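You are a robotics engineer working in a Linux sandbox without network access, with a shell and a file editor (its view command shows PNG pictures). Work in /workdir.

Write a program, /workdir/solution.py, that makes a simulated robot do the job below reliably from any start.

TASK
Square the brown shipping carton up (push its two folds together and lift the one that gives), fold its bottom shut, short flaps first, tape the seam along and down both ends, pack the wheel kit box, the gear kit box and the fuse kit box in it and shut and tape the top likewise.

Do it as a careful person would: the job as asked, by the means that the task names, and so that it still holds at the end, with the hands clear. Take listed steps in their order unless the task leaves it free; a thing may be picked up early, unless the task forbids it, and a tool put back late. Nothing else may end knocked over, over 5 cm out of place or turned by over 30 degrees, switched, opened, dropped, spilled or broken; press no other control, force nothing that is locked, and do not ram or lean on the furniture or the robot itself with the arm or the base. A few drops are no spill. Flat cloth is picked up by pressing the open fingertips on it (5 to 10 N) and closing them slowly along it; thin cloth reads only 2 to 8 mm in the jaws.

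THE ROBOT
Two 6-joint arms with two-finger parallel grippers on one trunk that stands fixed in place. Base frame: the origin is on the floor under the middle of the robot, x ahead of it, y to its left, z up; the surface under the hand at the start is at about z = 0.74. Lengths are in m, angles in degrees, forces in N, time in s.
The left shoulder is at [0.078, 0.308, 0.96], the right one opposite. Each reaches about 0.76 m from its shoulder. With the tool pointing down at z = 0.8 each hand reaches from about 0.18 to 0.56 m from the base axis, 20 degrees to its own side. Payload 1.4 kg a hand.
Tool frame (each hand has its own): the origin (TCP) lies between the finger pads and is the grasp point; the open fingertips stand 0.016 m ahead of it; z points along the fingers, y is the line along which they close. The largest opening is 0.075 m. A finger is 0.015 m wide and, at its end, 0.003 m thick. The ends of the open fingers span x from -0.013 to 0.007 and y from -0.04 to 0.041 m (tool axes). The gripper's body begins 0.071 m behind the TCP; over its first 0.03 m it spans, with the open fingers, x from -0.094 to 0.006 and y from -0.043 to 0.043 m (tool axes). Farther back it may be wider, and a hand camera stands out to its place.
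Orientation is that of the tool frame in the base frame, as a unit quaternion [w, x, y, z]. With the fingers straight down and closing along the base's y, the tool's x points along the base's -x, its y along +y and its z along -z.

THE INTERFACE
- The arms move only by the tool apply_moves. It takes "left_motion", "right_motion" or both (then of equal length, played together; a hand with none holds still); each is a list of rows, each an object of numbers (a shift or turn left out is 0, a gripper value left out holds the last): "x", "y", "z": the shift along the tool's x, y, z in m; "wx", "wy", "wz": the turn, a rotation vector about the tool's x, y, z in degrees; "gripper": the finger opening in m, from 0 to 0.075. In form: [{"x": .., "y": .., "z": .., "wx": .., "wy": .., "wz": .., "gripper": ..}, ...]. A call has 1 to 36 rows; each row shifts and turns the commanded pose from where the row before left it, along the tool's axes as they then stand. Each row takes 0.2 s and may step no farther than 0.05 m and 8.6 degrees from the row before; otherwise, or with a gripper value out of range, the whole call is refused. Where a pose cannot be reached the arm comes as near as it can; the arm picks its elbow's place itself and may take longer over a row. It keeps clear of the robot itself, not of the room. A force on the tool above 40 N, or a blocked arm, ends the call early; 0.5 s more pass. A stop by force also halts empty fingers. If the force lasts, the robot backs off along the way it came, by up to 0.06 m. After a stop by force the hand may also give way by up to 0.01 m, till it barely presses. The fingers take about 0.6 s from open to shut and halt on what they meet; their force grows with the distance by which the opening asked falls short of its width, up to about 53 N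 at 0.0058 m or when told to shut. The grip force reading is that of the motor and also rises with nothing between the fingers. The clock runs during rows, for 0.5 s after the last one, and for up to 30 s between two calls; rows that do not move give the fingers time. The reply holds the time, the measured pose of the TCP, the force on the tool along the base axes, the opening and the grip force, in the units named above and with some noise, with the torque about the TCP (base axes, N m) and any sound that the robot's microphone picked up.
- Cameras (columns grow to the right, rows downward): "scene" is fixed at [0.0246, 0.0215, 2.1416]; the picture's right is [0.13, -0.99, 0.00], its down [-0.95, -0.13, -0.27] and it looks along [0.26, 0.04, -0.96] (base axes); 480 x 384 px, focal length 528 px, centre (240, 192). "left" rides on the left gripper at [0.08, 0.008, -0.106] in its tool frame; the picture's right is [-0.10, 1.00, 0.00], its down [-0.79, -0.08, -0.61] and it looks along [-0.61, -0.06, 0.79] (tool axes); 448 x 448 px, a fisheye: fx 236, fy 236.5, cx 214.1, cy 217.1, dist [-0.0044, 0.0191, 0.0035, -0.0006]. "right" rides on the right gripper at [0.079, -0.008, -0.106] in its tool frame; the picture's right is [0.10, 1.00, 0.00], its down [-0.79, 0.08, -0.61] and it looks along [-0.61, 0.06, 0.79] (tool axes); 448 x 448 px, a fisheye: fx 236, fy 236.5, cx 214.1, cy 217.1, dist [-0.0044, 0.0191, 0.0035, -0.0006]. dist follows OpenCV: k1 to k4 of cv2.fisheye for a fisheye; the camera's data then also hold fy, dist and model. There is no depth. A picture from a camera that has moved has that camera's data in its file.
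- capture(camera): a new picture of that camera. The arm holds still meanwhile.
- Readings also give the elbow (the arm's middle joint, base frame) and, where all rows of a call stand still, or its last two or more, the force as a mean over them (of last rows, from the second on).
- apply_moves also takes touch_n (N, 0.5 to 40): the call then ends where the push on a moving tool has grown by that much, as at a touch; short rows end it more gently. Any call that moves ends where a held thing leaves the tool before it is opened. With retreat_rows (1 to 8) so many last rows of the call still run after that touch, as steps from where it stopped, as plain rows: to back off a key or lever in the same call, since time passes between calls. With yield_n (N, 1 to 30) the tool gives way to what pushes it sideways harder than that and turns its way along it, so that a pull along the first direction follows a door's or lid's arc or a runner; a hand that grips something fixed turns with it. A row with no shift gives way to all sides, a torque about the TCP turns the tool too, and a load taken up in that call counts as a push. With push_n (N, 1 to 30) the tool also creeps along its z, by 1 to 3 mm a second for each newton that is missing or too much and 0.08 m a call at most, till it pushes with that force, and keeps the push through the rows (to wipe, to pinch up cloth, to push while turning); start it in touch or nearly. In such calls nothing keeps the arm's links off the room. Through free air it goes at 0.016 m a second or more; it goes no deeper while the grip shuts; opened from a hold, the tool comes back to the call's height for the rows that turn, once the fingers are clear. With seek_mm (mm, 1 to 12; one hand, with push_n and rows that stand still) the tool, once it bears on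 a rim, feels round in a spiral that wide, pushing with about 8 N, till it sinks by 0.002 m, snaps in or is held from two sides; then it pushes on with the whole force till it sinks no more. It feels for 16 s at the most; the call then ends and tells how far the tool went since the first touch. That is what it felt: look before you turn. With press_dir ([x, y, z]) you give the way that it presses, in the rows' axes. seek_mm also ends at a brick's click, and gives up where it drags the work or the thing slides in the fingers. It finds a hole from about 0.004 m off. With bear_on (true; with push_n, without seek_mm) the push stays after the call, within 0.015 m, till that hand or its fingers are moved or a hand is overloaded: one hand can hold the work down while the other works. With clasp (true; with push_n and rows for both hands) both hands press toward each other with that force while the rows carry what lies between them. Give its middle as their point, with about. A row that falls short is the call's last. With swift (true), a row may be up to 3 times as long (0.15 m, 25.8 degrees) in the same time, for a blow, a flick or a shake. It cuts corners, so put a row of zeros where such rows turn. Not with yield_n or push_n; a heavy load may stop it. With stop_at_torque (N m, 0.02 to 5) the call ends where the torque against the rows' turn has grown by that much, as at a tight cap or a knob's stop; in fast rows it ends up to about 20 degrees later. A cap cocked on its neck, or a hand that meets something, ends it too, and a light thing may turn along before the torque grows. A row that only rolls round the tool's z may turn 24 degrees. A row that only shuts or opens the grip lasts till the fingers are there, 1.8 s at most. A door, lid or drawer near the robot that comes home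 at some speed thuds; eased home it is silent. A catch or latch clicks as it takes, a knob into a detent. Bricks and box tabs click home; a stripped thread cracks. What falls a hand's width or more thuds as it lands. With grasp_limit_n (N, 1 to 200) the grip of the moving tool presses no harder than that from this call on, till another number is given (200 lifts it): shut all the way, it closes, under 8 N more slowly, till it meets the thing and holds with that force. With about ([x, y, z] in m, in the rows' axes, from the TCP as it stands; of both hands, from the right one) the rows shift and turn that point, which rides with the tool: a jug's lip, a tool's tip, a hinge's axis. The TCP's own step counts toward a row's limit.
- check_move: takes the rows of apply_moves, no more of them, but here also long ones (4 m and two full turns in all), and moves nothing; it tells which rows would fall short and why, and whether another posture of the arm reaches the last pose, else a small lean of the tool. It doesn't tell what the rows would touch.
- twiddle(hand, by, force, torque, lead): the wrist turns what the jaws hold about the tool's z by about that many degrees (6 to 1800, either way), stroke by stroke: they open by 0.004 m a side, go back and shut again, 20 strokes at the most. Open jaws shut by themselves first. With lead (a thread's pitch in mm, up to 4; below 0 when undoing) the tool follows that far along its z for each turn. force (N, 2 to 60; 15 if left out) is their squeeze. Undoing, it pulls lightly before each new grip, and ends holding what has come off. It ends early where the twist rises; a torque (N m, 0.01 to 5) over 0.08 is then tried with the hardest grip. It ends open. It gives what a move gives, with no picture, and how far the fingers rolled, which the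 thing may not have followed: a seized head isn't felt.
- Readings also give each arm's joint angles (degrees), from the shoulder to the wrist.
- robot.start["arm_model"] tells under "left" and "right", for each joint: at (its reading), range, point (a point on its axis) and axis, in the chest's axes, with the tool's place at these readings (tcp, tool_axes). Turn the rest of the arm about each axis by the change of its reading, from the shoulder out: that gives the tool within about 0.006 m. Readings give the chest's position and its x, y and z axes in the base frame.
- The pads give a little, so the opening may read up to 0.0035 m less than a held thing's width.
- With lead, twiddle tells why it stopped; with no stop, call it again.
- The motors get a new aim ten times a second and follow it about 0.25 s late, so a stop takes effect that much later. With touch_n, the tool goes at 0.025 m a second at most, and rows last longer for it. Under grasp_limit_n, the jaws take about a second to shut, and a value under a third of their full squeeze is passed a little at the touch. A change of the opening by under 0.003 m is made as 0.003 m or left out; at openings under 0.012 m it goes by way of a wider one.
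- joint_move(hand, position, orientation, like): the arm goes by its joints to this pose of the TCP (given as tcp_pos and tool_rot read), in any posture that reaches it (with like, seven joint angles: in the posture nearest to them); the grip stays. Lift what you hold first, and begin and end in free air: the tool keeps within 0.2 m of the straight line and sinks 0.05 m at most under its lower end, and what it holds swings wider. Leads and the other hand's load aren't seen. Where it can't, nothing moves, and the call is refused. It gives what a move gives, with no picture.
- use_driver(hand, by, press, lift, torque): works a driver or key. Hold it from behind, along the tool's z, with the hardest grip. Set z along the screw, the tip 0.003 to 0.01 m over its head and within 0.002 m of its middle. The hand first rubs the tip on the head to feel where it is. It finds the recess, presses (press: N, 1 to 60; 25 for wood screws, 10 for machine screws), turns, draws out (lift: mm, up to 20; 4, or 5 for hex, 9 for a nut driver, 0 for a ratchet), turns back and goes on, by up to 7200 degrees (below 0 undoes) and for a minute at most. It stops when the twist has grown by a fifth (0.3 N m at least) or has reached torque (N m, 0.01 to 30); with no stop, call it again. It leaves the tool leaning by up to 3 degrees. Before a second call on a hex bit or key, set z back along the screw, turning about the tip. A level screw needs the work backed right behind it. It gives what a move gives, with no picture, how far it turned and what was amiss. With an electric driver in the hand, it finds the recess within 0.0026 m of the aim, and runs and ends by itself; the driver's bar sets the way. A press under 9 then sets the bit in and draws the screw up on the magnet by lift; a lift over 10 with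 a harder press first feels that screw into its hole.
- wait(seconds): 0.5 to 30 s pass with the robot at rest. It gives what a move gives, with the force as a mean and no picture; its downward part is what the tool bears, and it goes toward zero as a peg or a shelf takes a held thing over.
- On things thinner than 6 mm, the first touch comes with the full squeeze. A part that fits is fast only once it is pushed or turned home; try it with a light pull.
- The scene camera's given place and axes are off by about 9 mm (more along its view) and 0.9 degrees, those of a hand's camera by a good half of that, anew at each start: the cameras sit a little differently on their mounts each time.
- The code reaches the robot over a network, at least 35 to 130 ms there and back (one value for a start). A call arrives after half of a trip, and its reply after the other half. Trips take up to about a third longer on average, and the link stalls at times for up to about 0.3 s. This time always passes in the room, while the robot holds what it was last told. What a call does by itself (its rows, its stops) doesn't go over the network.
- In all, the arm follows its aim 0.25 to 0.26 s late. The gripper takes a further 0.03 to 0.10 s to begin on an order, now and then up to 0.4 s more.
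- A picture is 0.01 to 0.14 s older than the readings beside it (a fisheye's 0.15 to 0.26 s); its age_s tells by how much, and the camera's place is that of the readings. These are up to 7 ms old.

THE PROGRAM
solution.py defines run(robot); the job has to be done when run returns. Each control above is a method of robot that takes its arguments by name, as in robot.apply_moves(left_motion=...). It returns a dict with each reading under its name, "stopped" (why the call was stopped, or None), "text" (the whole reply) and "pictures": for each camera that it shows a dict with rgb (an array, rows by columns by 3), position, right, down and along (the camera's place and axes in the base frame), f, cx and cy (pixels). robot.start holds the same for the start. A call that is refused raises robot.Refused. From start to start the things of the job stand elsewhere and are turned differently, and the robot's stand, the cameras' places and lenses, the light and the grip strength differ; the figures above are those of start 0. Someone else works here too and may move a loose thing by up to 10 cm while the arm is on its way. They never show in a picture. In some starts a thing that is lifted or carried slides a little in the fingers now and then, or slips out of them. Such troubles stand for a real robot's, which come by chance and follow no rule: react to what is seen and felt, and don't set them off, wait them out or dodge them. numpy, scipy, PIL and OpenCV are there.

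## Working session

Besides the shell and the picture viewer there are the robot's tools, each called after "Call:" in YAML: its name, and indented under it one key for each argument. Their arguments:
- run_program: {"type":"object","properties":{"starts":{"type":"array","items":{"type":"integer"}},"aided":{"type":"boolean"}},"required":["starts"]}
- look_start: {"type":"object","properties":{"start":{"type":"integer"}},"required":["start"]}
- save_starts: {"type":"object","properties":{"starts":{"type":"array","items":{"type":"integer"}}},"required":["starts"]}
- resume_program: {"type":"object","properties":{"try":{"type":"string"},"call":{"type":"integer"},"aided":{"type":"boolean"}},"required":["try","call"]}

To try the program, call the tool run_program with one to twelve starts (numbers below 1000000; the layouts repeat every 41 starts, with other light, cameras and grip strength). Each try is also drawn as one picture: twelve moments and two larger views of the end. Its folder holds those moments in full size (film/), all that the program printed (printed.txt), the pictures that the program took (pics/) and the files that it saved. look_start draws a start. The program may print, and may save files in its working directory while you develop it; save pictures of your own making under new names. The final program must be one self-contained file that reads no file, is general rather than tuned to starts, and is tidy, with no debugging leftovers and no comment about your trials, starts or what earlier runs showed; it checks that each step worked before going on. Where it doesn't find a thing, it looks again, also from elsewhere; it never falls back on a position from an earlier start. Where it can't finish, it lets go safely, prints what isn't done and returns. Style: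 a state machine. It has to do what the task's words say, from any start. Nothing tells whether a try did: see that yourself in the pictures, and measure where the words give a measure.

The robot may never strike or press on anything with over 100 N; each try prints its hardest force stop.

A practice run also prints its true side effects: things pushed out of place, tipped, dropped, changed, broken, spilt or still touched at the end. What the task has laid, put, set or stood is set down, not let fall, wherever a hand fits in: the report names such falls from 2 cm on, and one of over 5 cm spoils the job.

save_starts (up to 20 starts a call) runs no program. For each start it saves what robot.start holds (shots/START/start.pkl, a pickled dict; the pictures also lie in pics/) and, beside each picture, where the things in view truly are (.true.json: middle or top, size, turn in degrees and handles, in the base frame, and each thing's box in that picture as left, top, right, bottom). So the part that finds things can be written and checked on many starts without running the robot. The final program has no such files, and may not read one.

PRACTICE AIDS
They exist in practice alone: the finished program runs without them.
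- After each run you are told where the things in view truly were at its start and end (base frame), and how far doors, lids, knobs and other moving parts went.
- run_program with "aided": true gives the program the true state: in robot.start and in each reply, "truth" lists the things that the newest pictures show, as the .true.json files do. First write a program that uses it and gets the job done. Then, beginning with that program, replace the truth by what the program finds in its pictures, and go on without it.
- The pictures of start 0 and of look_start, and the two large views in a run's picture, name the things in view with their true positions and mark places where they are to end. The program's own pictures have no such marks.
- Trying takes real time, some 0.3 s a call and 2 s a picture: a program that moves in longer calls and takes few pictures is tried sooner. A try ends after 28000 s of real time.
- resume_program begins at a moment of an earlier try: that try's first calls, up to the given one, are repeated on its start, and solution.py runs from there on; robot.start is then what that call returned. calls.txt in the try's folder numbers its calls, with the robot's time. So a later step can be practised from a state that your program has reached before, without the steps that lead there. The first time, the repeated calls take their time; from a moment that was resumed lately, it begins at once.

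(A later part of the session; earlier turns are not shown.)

```bash
cd /workdir; cat src/c_calib.py; sed -n 1,230p src/d_things.py
```

```text
# ---------------------------------------------------------------- pictures

WAYS, VIEW_ROWS = 12, 290


class View:
    """A hand camera's picture, the joint angles that it was taken at, and the camera's pose."""

    def __init__(self, picture, hand, q):
        self.rgb, self.hand, self.q, self.pose = picture['rgb'], hand, q, None
        self.focal, self.centre = np.array([picture['f'], picture['fy']]), np.array([picture['cx'], picture['cy']])
        self.lens = np.r_[picture['dist'][::-1], 1]

    def rays(self, pixels):
        """Directions in the camera's own axes."""
        v = (np.asarray(pixels, float) - self.centre) / self.focal
        radius, angles = np.linalg.norm(v, axis=-1, keepdims=True) + 1e-9, np.linspace(0, 1.5, 400)
        angle = np.interp(radius, angles * np.polyval(self.lens, angles ** 2), angles)
        return np.concatenate([v / radius * np.sin(angle), np.cos(angle)], -1)

    def project(self, points):
        """The rows and the columns at which the points appear."""
        x, y, z = np.moveaxis(self.pose.local(points).astype(np.float32), -1, 0)
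        off = np.sqrt(x * x + y * y) + 1e-9
        angle = np.minimum(np.arctan2(off, z), 1.5)
        scale = angle * np.polyval(self.lens.astype(np.float32), angle * angle) / off
        return np.array([self.centre[1] + self.focal[1] * scale * y, self.centre[0] + self.focal[0] * scale * x])

    def clear(self):
        """Mask of the pixels that show neither the gripper nor the lens's rim."""
        mask = np.zeros(self.rgb.shape[:2], np.uint8)
        cv2.circle(mask, tuple(map(int, self.centre)), 245, 1, -1)
        gripper = [(142, 178), (166, 178), (170, 290), (262, 290), (262, 178), (290, 178), (378, 290), (335, 448),
                   (85, 448), (50, 290)]
        return cv2.fillPoly(mask, [np.array(gripper)], 0)

    def features(self):
        grey = cv2.createCLAHE(2.0, (6, 6)).apply(cv2.cvtColor(self.rgb, cv2.COLOR_RGB2GRAY))
        spots, marks = cv2.SIFT_create(1500, contrastThreshold=0.02).detectAndCompute(grey, self.clear)
        return self.rays([spot.pt for spot in spots]), np.sqrt(marks / marks.sum(1, keepdims=True))

    def edges(self):
        """For each direction and pixel, how much more a step or line runs that way than by chance: sharp, blurred."""
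        light = np.log(self.rgb[:VIEW_ROWS].astype(np.float32) + 12)
        image = light @ np.array([[1 / 3, 1, 0], [1 / 3, -1, 1], [1 / 3, 0, -1]], np.float32)
        y, x = np.mgrid[-8:9, -8:9]
        maps = []
        for way in np.arange(WAYS) * 180 / WAYS:
            along, across = x * cos(way) + y * sin(way), y * cos(way) - x * sin(way)
            bell = np.exp(-along ** 2 / 24 - across ** 2 / 2)
            kernels = bell * across, bell * (across ** 2 - np.average(across ** 2, weights=bell))
            maps.append(np.sqrt(sum(cv2.filter2D(image, -1, 2 * k / np.abs(k).sum()) ** 2 for k in kernels).sum(2)))
        maps = np.array(maps) / (0.04 + 1.3 * cv2.GaussianBlur(np.max(maps, 0), (0, 0), 3))
        maps = (maps - 0.35) * self.clear[:VIEW_ROWS]
        return maps, np.array([cv2.GaussianBlur(layer, (0, 0), 2) for layer in maps])

    def shows(self, points):
        return ndimage.map_coordinates(self.clear[:VIEW_ROWS], self.project(points), order=0) > 0

    def crossing(self, points, directions):
        """For edges through the points: their pixels, the number of the way that they run, and their normals."""
        at = self.project(points)
        angle = np.arctan2(*(self.project(points + 1e-3 * directions) - at))
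        return at, np.round(angle * WAYS / np.pi) % WAYS, np.array([np.cos(angle), -np.sin(angle)])

    def sample(self, way, at, rough=False):
        return ndimage.map_coordinates(self.edges[rough], np.broadcast_arrays(way, *at), order=0 if rough else 1)

    def support(self, points, directions, shifts=0.0, rough=False):
        """How well the picture bears out edges that run through the (slightly shifted) points in the directions."""
        return self.sample(self.crossing(*np.broadcast_arrays(points, directions))[1], self.project(points + shifts), rough)

    def colours(self, points):
        at = self.project(points)
        return np.stack([ndimage.map_coordinates(self.rgb[..., k], at, float, 1) for k in range(3)], -1)


def camera_pose(hand, q, mount, errors):
    """The camera's pose, given the errors of the joints' zeros (6), of its mount's turn (3) and of its place (3)."""
    return forward(hand, q + errors[:6]) @ Pose(mount.p + errors[9:], mount.R @ turned(errors[6:9]))


def matches(views):
    """Spots of the room that two views share: the views' numbers and the ray in each."""
    found, out = [view.features() for view in views], []
    for i, j in itertools.combinations(range(len(views)), 2):
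        likeness = found[i][1] @ found[j][1].T
        best = likeness.argmax(1)
        second, first = np.partition(likeness, -2, axis=1)[:, -2:].T
        good = (likeness.argmax(0)[best] == np.arange(len(best))) & (1 - first < 0.6 * (1 - second))
        out.append((np.full(good.sum(), i), np.full(good.sum(), j), found[i][0][good], found[j][0][best[good]]))
    return [np.concatenate(column) for column in zip(*out)]


def calibrate(views, mounts):
    """The errors of both arms (see camera_pose) with which all views agree best, and the share of spots that agree."""
    i, j, a, b = matches(views)
    n, rows = len(views), np.arange(len(i))
    spread = np.r_[np.tile([1.0, 0.6, 0.6, 1.5, 1.5, 2.5] + [0.4] * 3 + [0.004] * 3, 2),
                   np.tile([0.2] * 3 + [0.0007] * 3, n)]
    x = np.zeros(len(spread))
    for scale in np.geomspace(0.08, 0.002, 12).tolist() + [0.002] * 4:
        R, p, chain = np.zeros((n, 3, 3)), np.zeros((n, 3)), np.c_[np.zeros((6 * n, 24)), np.eye(6 * n)]
        for k, view in enumerate(views):
            first = 12 * HANDS.index(view.hand)
            errors, slack = x[first:first + 12], x[24 + 6 * k:30 + 6 * k]
            pose = camera_pose(view.hand, view.q, mounts[view.hand], errors)
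            R[k], p[k] = turned(slack[:3]) @ pose.R, pose.p + slack[3:]
            for m, step in enumerate(1e-3 * np.eye(12)):
                other = camera_pose(view.hand, view.q, mounts[view.hand], errors + step)
                chain[6 * k:6 * k + 6, first + m] = 1e3 * np.r_[rotvec(other.R @ pose.R.T), other.p - pose.p]
        u, v, base = np.einsum('nij,nj->ni', R[i], a), np.einsum('nij,nj->ni', R[j], b), p[j] - p[i]
        normal = np.cross(u, v)
        size = np.sqrt((np.cross(base, u) ** 2 + np.cross(base, v) ** 2).sum(1))
        miss = (base * normal).sum(1) / size
        shift = normal / size[:, None] - base * (miss / (base ** 2).sum(1))[:, None]
        slope = np.zeros((len(i), n, 6))
        slope[rows, i] = np.c_[np.radians(np.cross(u, np.cross(v, base))) / size[:, None], -shift]
        slope[rows, j] = np.c_[np.radians(np.cross(v, np.cross(base, u))) / size[:, None], shift]
        weight = 1 / (scale * (1 + (miss / scale) ** 2))
        slope = slope.reshape(len(i), -1) * weight[:, None]
        x -= np.linalg.solve(chain.T @ (slope.T @ slope) @ chain + np.diag(spread ** -2),
                             chain.T @ (slope.T @ (miss * weight)) + x / spread ** 2)
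    return {hand: x[12 * k:12 * k + 12] for k, hand in enumerate(HANDS)}, np.mean(np.abs(miss) < 0.004)


# ---------------------------------------------------------------- the things

TABLE = 0.736  # its height in the arms' own measure


def ring(corners):
    return np.stack([corners, np.roll(corners, -1, 0)], 1)


def rectangle(length, width, z):
    return np.array([(a * length / 2, b * width / 2, z) for a, b in ((1, 1), (1, -1), (-1, -1), (-1, 1))])


def circle(x, y, z, radius):
    return ring(np.array([(x, y, z) + radius * heading(a) for a in range(0, 360, 15)]))


def dotted(lines, spacing):
    """Points along the lines, and the lines' directions there."""
    counts = np.maximum(np.round(np.linalg.norm(lines[:, 1] - lines[:, 0], axis=1) / spacing).astype(int), 1)
    share = np.concatenate([(np.arange(n) + 0.5) / n for n in counts])[:, None]
    start, end = np.repeat(lines, counts, 0).transpose(1, 0, 2)
    return start + share * (end - start), unit(end - start)


def hidden(points, eye, panels):
    """Which of the points lie behind one of the panels (four corners each) as seen from the eye."""
    corner, a, b = panels[:, 0], panels[:, 1] - panels[:, 0], panels[:, 3] - panels[:, 0]
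    axes = np.linalg.inv(np.stack([a, b, unit(np.cross(a, b))], -1))
    near, far = np.einsum('mij,mj->mi', axes, eye - corner), np.einsum('mij,nmj->nmi', axes, points[:, None] - corner)
    crossed = (near[:, 2] * far[..., 2] < 0) & (np.abs(far[..., 2]) > 0.002)
    hit = near + (far - near) * (near[:, 2] / (near[:, 2] - far[..., 2] + 1e-12))[..., None]
    return (crossed & (np.abs(hit[..., :2] - 0.5) < 0.5).all(-1)).any(1)


def peaks(scores, apart, count):
    tops = np.argwhere(scores == ndimage.maximum_filter(scores, apart))
    return tops[np.argsort(-scores[tuple(tops.T)])[:count]]


class Thing:
    """Something with a pose, edges (lines) that pictures show and faces (panels) that hide them, in its own axes.

    screens are other things' faces that may hide it.
    support tells how well the last pictures bore it out in all, and fit for each spot; it is seen from a fit of `sure` on.
    """
    spacing, period, sure, screens = 0.006, 360, 0.22, np.zeros((0, 4, 3))

    def __init__(self, pose):
        self.pose, self.support, self.fit = pose, 0.0, 0.0

    def but(self, **changes):
        other = copy.copy(self)
        vars(other).update(changes)
        return other

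    def moved(self, by, turn=0.0):
        return self.but(pose=Pose(self.pose.p + by, rot(Z, turn) @ self.pose.R))

    @property
    def yaw(self):
        return azimuth(self.pose.R[:, 0])

    def panels(self):
        return np.zeros((0, 4, 3))

    def unhidden(self, points, view):
        return ~hidden(points, view.pose.p, np.vstack([self.pose.at(self.panels()), self.screens]))

    def seen(self, view):
        """The points of its edges that face the camera, and their directions."""
        points, directions = dotted(self.pose.at(self.lines()), self.spacing)
        free = self.unhidden(points, view)
        return points[free], directions[free]

    def evidence(self, views, rough=False):
        """The support that the pictures give its edges, and how much of them they show; no spot counts twice."""
        total = np.zeros(2)
        for view in views:
            points, directions = self.seen(view)
            at, way, _ = view.crossing(points, directions)
            weight = view.shows(points) / np.exp(-cdist(at.T, at.T, 'sqeuclidean') / 18).sum(1)
            total += weight @ view.sample(way, at, rough), weight.sum()
        return total

    def rated(self, views):
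        support, shown = self.evidence(views)
        support *= self.likeness(views)
        return self.but(support=support, fit=support / max(shown, 20))

    def likeness(self, views):
        return 1.0

    def nearby(self, views, step, shifts, turn, turns, rough=True, count=1):
        """Itself at the best peaks in a grid of places and turns around where it is."""
        offsets, angles = np.arange(-shifts, shifts + 1) * step, np.arange(-turns, turns + 1) * turn
        grid = np.stack(np.meshgrid(offsets, offsets, 0, indexing='ij'), -1)
        scores = np.zeros((len(angles), len(offsets), len(offsets)))
        for view in views:
            points, directions = self.seen(view)
            for layer, R in zip(scores, (rot(Z, angle) for angle in angles)):
                layer += view.support(self.pose.p + (points - self.pose.p) @ R.T, directions @ R.T, grid, rough).sum(-1)
        return [self.moved(grid[i, j, 0], angles[k]) for k, i, j in peaks(scores, 5, count)]

    def snapped(self, views, reach, swing):
        """Itself, moved on the table to where its edges lie on those of the pictures."""
        turn = math.degrees(0.004 / np.linalg.norm(self.lines()[..., :2], axis=-1).max())
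        [thing] = self.nearby(views, 0.004, round(reach / 0.004), turn, round(swing / turn))
        [thing] = thing.nearby(views, 0.0015, 3, turn / 3, 3, False)
        return thing.nearby(views, 0.0005, 2, turn / 9, 2, False)[0].rated(views)

    def candidates(self, views, count):
        """The places on the table that its level edges fit best."""
        cell = 0.004
        cells = np.stack(np.meshgrid(np.arange(0.15, 0.8, cell), np.arange(-0.85, 0.45, cell), [0], indexing='ij'), -1)
        cells = cells[:, :, 0]
        ways = np.array([heading(way * 180 / WAYS) for way in range(WAYS)])[:, None]

        @functools.cache
        def plan(z):
            total, count = np.zeros((WAYS,) + cells.shape[:2], np.float32), 1
            for view in views:
                shown = view.shows(cells + z * Z) & (np.linalg.norm(cells + z * Z - view.pose.p, axis=-1) < 0.55)
                total[:, shown] += view.support(cells[shown] + z * Z, ways, rough=True)
                count = count + shown
            return np.pad(total / count, [(0, 0), (64, 64), (64, 64)]).astype(np.float32)

        points, directions = dotted(self.pose.at(self.outline()), 1.5 * self.spacing)
        angles = np.arange(0, self.period, math.degrees(0.006 / np.linalg.norm((points - self.pose.p)[:, :2], axis=1).max()))
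        scores = np.zeros((len(angles),) + cells.shape[:2], np.float32)
        for score, angle in zip(scores, angles):
            spots = 64 + np.round((points - self.pose.p) @ rot(Z, angle).T / cell).astype(int)
            for (i, j, _), z, direction in zip(spots, np.round(points[:, 2] / 0.003) * 0.003, directions):
                way = round((azimuth(direction) + angle) * WAYS / 180) % WAYS
                score += plan(z)[way, i:i + score.shape[0], j:j + score.shape[1]]
        return [self.moved((cells[i, j] - self.pose.p) * [1, 1, 0], angles[k]) for k, i, j in peaks(scores, 7, count)]

    def outline(self):
        return self.lines()

    def found(self, views):
        return best(thing.snapped(views, 0.004, 3) for thing in self.candidates(views, 5))

    def strayed(self, views):
        """Itself, wherever and however it has come to lie."""
        return self.found(views)

    def refined(self, views):
        return self.snapped(views, 0.024, 10)

    def checked(self, views):
        return self.snapped(views, 0.008, 4)

    def near(self, other, distance, turn):
        return (np.linalg.norm((self.pose.p - other.pose.p)[:2]) < distance
                and abs(wrap(self.yaw - other.yaw, self.period)) < turn)


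def best(things):
    return max(things, key=lambda thing: thing.support)


class Kit(Thing):
    """A small box with a white label on its top; its pose is that of its foot, its seat its place in the row on the mat."""
    spacing, period, squeeze, weight, rise, CENTRE = 0.005, 180, 22, 1.0, 0.15, (0, 0, 0)

    def __init__(self, name, size, hue, seat):
        super().__init__(Pose([0, 0, TABLE + 0.008], np.eye(3)))
        self.name, self.size, self.width, self.hue, self.seat = name, size, size[1], hue, seat * X

    def outline(self):
        length, width, height = self.size
        return np.vstack([ring(rectangle(length - rim, width - rim, height)) for rim in (0, 0.009)])

    def lines(self):
        top, foot = rectangle(*self.size), rectangle(*self.size[:2], 0)
        return np.vstack([self.outline(), ring(foot), np.stack([foot, top], 1)])

    def panels(self):
        top, foot = ring(rectangle(*self.size)), ring(rectangle(*self.size[:2], 0))
        return np.vstack([np.hstack([top, foot[:, ::-1]]), top[None, :, 0]])

    def headed(self, yaw):
        """The same box, with that of its ends in front which is nearer to this direction."""
        return self.moved(0, 180) if abs(wrap(self.yaw - yaw)) > 90 else self

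    def checked(self, views):
        """From close by, a small error in height shows as one in size, so the height is let vary for the fit."""
        fits = (self.moved(rise * Z).snapped(views, 0.008, 4) for rise in np.arange(-0.015, 0.004, 0.003))
        seen = max(fits, key=lambda kit: kit.fit)
        return seen.moved((self.pose.p - seen.pose.p) * Z)

    def likeness(self, views):
        """Grows with the share of its top's rim that has its colour, in the light that its white label shows."""
        length, width, height = self.size
        rim, label = (dotted(self.pose.at(ring(rectangle(length - inset, width - inset, height))), self.spacing)[0]
                      for inset in (0.004, 0.02))
        tints = [np.zeros((1, 3))]
        for view in views:
            colours, whites = (view.colours(spots[view.shows(spots) & self.unhidden(spots, view)]) for spots in (rim, label))
            if len(whites):
                tints.append(colours / (np.percentile(whites, 85, 0) + 1))
        hue, saturation, _ = cv2.cvtColor(np.vstack(tints)[None].astype(np.float32), cv2.COLOR_RGB2HSV)[0].T
        return 0.2 + np.mean((np.abs(wrap(hue - self.hue)) < 30) & (saturation > 0.25))


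class Gun(Thing):
    """The tape gun: x runs from the handle to the nose, and the origin is at the handle's height.

    It lies on its plate, with the roll on top. After a slip it may have heeled over: by 180 degrees on to its roll, or
    on to an edge, with the plate to its left (90) or to its right (-90).
    """
    ROLL, ROLLER, GRIP, CENTRE = (0.037, 0.01, 0.02), (0.14, -0.0505, -0.002), (-0.05, -0.017, 0), (0.015, 0, 0)
    name, sure, width, squeeze, weight, rise, heel = 'tape gun', 0.28, 0.023, 200, 4.3, 0.075, 0

    def __init__(self):
        super().__init__(Pose([0, 0, TABLE + 0.029], np.eye(3)))

    def lines(self):
        if self.heel == 0:
            handle = ring(rectangle(0.129, 0.02, 0.012)) + (-0.0875, -0.017, 0)
            return np.vstack([handle] + [circle(*self.ROLL, radius) for radius in (0.054, 0.037)])
        if self.heel == 180:
            plate = np.array([(-43, 35, 16), (90, 47, 16), (144, 62, 16), (62, -23, 16), (-43, -23, 16)]) / 1000
            handle = ring(rectangle(0.1, 0.02, 0)) + (-0.1, 0.017, 0)
            return np.vstack([handle, ring(plate), circle(0.037, -0.01, 0.012, 0.054)[13:]])
        side, rise, pitch = (1, 0.014, -7) if self.heel == 90 else (-1, 0.021, -22)
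        rims = np.vstack([circle(*self.ROLL[:2], z, 0.054)[::side][:12] for z in (0.02, -0.024)])
```

```bash
cd /workdir; sed -n 230,440p src/d_things.py
```

```text
        rims = np.vstack([circle(*self.ROLL[:2], z, 0.054)[::side][:12] for z in (0.02, -0.024)])
        handle = ring(rectangle(0.129, 0.024, 0)) @ rot(X, 90) + (-0.0875, 0.01 * side - 0.017, 0)
        return Pose(rise * Z, rot(Y, pitch) @ rot(X, self.heel)).at(np.vstack([handle, rims]))

    def redness(self, views):
        """How many spots along the middle of its handle look red."""
        spots = np.linspace(*self.pose.at(self.lines()[[0, 2]].mean(1)), 18)[1:-1]
        colours = np.vstack([np.ones((1, 3))] + [view.colours(spots[view.shows(spots)]) for view in views])
        hue, saturation, _ = cv2.cvtColor(colours[None].astype(np.float32), cv2.COLOR_RGB2HSV)[0].T
        return np.sum((np.abs(wrap(hue)) < 12) & (saturation > 0.4))

    def likeness(self, views):
        return min(0.2 + self.redness(views) / 10, 1.0) if self.heel else 1.0

    def swung(self, views):
        """Itself, turned about its roll if the red handle shows elsewhere, since the roll's edges fit any way round."""
        hub = self.pose.at(self.ROLL)
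        others = (self.but(pose=Pose(hub, rot(Z, angle)) @ self.pose.shifted(-hub)) for angle in range(0, 360, 4))
        other = max(others, key=lambda gun: gun.redness(views))
        return other.checked(views) if other.redness(views) > 2 * self.redness(views) + 6 else self

    def on_edge(self, views):
        guesses = [guess for heel in (90, -90) for guess in self.but(heel=heel).nearby(views, 0.007, 14, 6, 30, count=60)]
        guesses.sort(key=lambda guess: -guess.evidence(views, True)[0] * guess.likeness(views))
        return best(guess.checked(views) for guess in guesses[:6])

    def strayed(self, views):
        seen = self.found(views).swung(views)
        if seen.fit > 1.5 * self.sure:
            return seen
        return best([seen, self.on_edge(views), seen.on_edge(views), self.but(heel=180).found(views)])

    def refined(self, views):
        seen = Thing.refined(self, views)
        return seen.swung(views) if seen.fit > self.sure else seen


class Carton(Thing):
    """A tube of four walls with a flap at either end of each: x runs along it, z to its bottom end.

    spread is the angle between the front and the left wall (90 when square); flaps[end][wall] are the flaps' angles
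    inward, for the ends (bottom, top) and the walls (left, back, right, front); tapes is the number of taped ends.
    """
    name, spacing = 'carton', 0.008
    LENGTH, WIDTH, FLAP, CARD = 0.22, 0.15, 0.075, 0.003
    HINGE = (0.047, 0.051, 0.047, 0.051)
    LEEWAY, WEIGHTS = np.array([15, 15, 4, 6, 4, 12, 12, 12, 12]), np.array([3, 3, 8, 3, 5, 2, 2, 2, 2])

    def __init__(self):
        super().__init__(Pose([0, 0, TABLE + 0.0065], np.column_stack([Y, -Z, -X])))
        self.spread, self.flaps, self.tapes = 2.0, np.zeros((2, 4)), 0

    def base(self, wall):
        """The middle of a wall, the direction along it and its outward normal, in the carton's axes."""
        across, along = self.WIDTH / 2 * heading(self.spread), self.LENGTH / 2 * X
        corners = [along + across, along - across, -along - across, -along + across]
        a, b = corners[wall], corners[(wall + 1) % 4]
        normal = np.cross(Z, unit(b - a))
        return (a + b) / 2 + self.CARD / 2 * normal, (b - a) / 2, normal

    def wall(self, wall):
        middle, half, _ = self.base(wall)
        rise = self.HINGE[wall] * Z
        return middle + np.array([-half - rise, half - rise, half + rise, -half + rise])

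    def flap(self, end, wall):
        middle, half, normal = self.base(wall)
        out, angle = (1 - 2 * end) * Z, self.flaps[end, wall]
        half, leaf = half - self.CARD * unit(half), self.FLAP * (cos(angle) * out - sin(angle) * normal)
        return middle + self.HINGE[wall] * out + np.array([-half, half, half + leaf, -half + leaf])

    def panels(self):
        return np.array([self.wall(w) for w in range(4)] + [self.flap(e, w) for e in range(2) for w in range(4)])

    def lines(self):
        if self.spread < 10:
            return self.outline()
        panels = self.panels()
        long = panels[5:5 + 4 * self.tapes:2]
        return np.vstack([panels[:4, 1:3], 0.3 * long[:, :2] + 0.7 * long[:, :1:-1]] + [ring(flap) for flap in panels[4:]])

    def outline(self):
        """Of the flat carton: the upper layer."""
        return np.vstack([self.wall(0)[None, 1:3]] + [ring(self.flap(e, w)) for e in range(2) for w in range(2)])

    @property
    def site(self):
        """Level axes at its centre, with y along it to the robot's left."""
        return Pose(self.pose.p, rot(Z, wrap(self.yaw - 90, 180)))

    @property
    def foot(self):
        """The same axes on the table, under the middle of the front wall."""
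        return Pose(self.pose.at(self.base(3)[0]) * [1, 1, 0] + TABLE * Z, self.site.R)

    @property
    def turns(self):
        """Quarter turns from lying on the front wall: 1 is bottom up, 3 upright."""
        return round(math.atan2(self.pose.R[2, 2], -self.pose.R[2, 1]) / (math.pi / 2)) % 4

    def upper(self, side):
        """The index of the upper flap on that side (a direction in the axes of its site)."""
        return self.turns // 2, int(np.argmax([self.pose.R @ self.base(w)[2] @ self.site.R @ side for w in range(4)]))

    def bends(self, *sides):
        return [self.flaps[self.upper(side)] for side in sides]

    def folded(self, angle, *indices):
        flaps = self.flaps.copy()
        for index in indices:
            flaps[index] = angle
        return self.but(flaps=flaps)

    def sealed(self, ends):
        return self.folded(90, slice(ends)).but(tapes=ends)

    def opened(self, spread):
        """Itself at another spread, with the front wall where it is."""
        other = self.but(spread=spread)
        return other.moved(self.pose.R @ (self.base(3)[0] - other.base(3)[0]))

    def placed(self, place, yaw):
        return self.moved(np.r_[np.asarray(place)[:2] - self.pose.p[:2], 0], wrap(yaw - self.yaw, 180))

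    def tipped(self, degrees):
        """Itself, turned about its length so that the side toward the robot rises."""
        return self.but(pose=Pose(self.pose.p, rot(self.site.R[:, 1], degrees) @ self.pose.R)).rested()

    def rested(self):
        """Itself, lifted or lowered to touch the table."""
        return self.moved((TABLE + self.CARD / 2 - self.pose.at(self.panels())[..., 2].min()) * Z)

    def varied(self, change):
        """Itself, changed in place (three values, mm), direction, spread and upper flaps (degrees)."""
        other = self.moved(change[:3] / 1000, change[3])
        if self.spread < 10:
            return other
        flaps = self.flaps.copy()
        flaps[self.turns // 2] += change[5:] * (self.turns % 2)
        other = other.but(spread=np.clip(self.spread + change[4], 12, 135), flaps=flaps)
        return other.moved((other.rested().pose.p - self.rested().pose.p) * Z)

    def change_from(self, other):
        return np.r_[1000 * (self.pose.p - other.pose.p)[:2], 1000 * (self.pose.p - self.rested().pose.p)[2],
                     wrap(self.yaw - other.yaw), self.spread - other.spread, (self.flaps - other.flaps)[self.turns // 2]]

    def likelihood(self, views, expected, rough=False):
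        return self.evidence(views, rough)[0] - self.WEIGHTS @ np.log1p((self.change_from(expected) / self.LEEWAY) ** 2)

    def drawn_in(self, views, expected, width):
        """One step toward the edges that the pictures show within `width` pixels of its own."""
        points, directions = dotted(self.pose.at(self.lines()), self.spacing)
        others = [dotted(other.pose.at(other.lines()), self.spacing)[0] for other in map(self.varied, 0.1 * np.eye(9))]
        offsets, change = np.linspace(-width, width, 4 * width + 1)[:, None], self.change_from(expected)
        pull = 10 * self.WEIGHTS / (self.LEEWAY ** 2 + change ** 2)
        normal, target = np.diag(pull + 0.02), -pull * change
        for view in views:
            free = self.unhidden(points, view) & view.shows(points)
            at, way, across = view.crossing(points[free], directions[free])
            support = view.sample(way, at[:, None] + offsets * across[:, None])
            odds = np.exp(6 * support - 2 * (offsets / width) ** 2)
            miss, weight = (odds * offsets).sum(0) / odds.sum(0), np.maximum((odds * support).sum(0) / odds.sum(0), 0)
            slope = np.array([10 * ((view.project(other[free]) - at) * across).sum(0) for other in others])
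            normal, target = normal + (slope * weight) @ slope.T, target + (slope * weight) @ miss
        return self.varied(np.linalg.solve(normal, target))

    def fitted(self, views, expected):
        carton = self
        for width in (6, 4, 3):
            carton = carton.drawn_in(views, expected, width)
        for wall in range(4 if self.turns % 2 else 0):
            bent = [carton.folded(angle, (self.turns // 2, wall)) for angle in range(-6, 105, 6)]
            carton = max([carton] + bent, key=lambda c: c.likelihood(views, expected))
        for width in (3, 2, 2):
            carton = carton.drawn_in(views, expected, width)
        return carton.rated(views)

    def refined(self, views, swing=15):
        guesses = self.nearby(views, 0.008, 14, 3, swing // 3, count=6)
        for change in (-12, 12) if self.spread > 10 else ():
            guesses += self.varied(change * np.eye(9)[4]).nearby(views, 0.008, 4, 3, 4, count=2)
        guesses.sort(key=lambda guess: -guess.likelihood(views, self, True))
        fits = (guess.fitted(views, self) for guess in [self] + guesses[:3])
        return max(fits, key=lambda fit: fit.likelihood(views, self))

    def holds(self, kit):
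        return (np.abs(self.site.local(kit.pose.p)[:2]) < (self.WIDTH / 2, self.LENGTH / 2)).all()

    def bare_spots(self, views):
        """How many spots along the seam and down the end walls look like the card beside them, in a view from the left
        end and one from the right: the tape is redder than that, or glints where it lies level."""
        contrasts = collections.defaultdict(list)
        for view, side in zip(views, (1, -1)):
            site = self.fitted([view], self).site
            spots = [((0, side * k * 0.008, 0.054), Z) for k in range(-12, 14)]
            spots += [((0, side * 0.113, z), side * Y) for z in (0.036, 0.027, 0.018)]
            for spot, normal in spots:
                points = site.at(spot + np.outer((-0.017, -0.01, 0.01, 0.017, -0.046, -0.036, 0.036, 0.046), X))
                if unit(site.local(view.pose.p) - spot) @ normal > 0.08 and view.shows(points).all():
                    light = np.log(view.colours(points) + 5)
                    change = light[:4] - np.median(light[4:], 0)
                    contrasts[spot].append(np.mean(np.linalg.norm(change, axis=1) if normal[2] else change @ (X - Z)))
        return sum(max(shown) < 0.085 for shown in contrasts.values())


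def kits():
    return [Kit('wheel kit box', (0.09, 0.055, 0.034), 215, 0), Kit('gear kit box', (0.095, 0.052, 0.04), 20, 0.09),
            Kit('fuse kit box', (0.075, 0.045, 0.028), 125, -0.09)]
```

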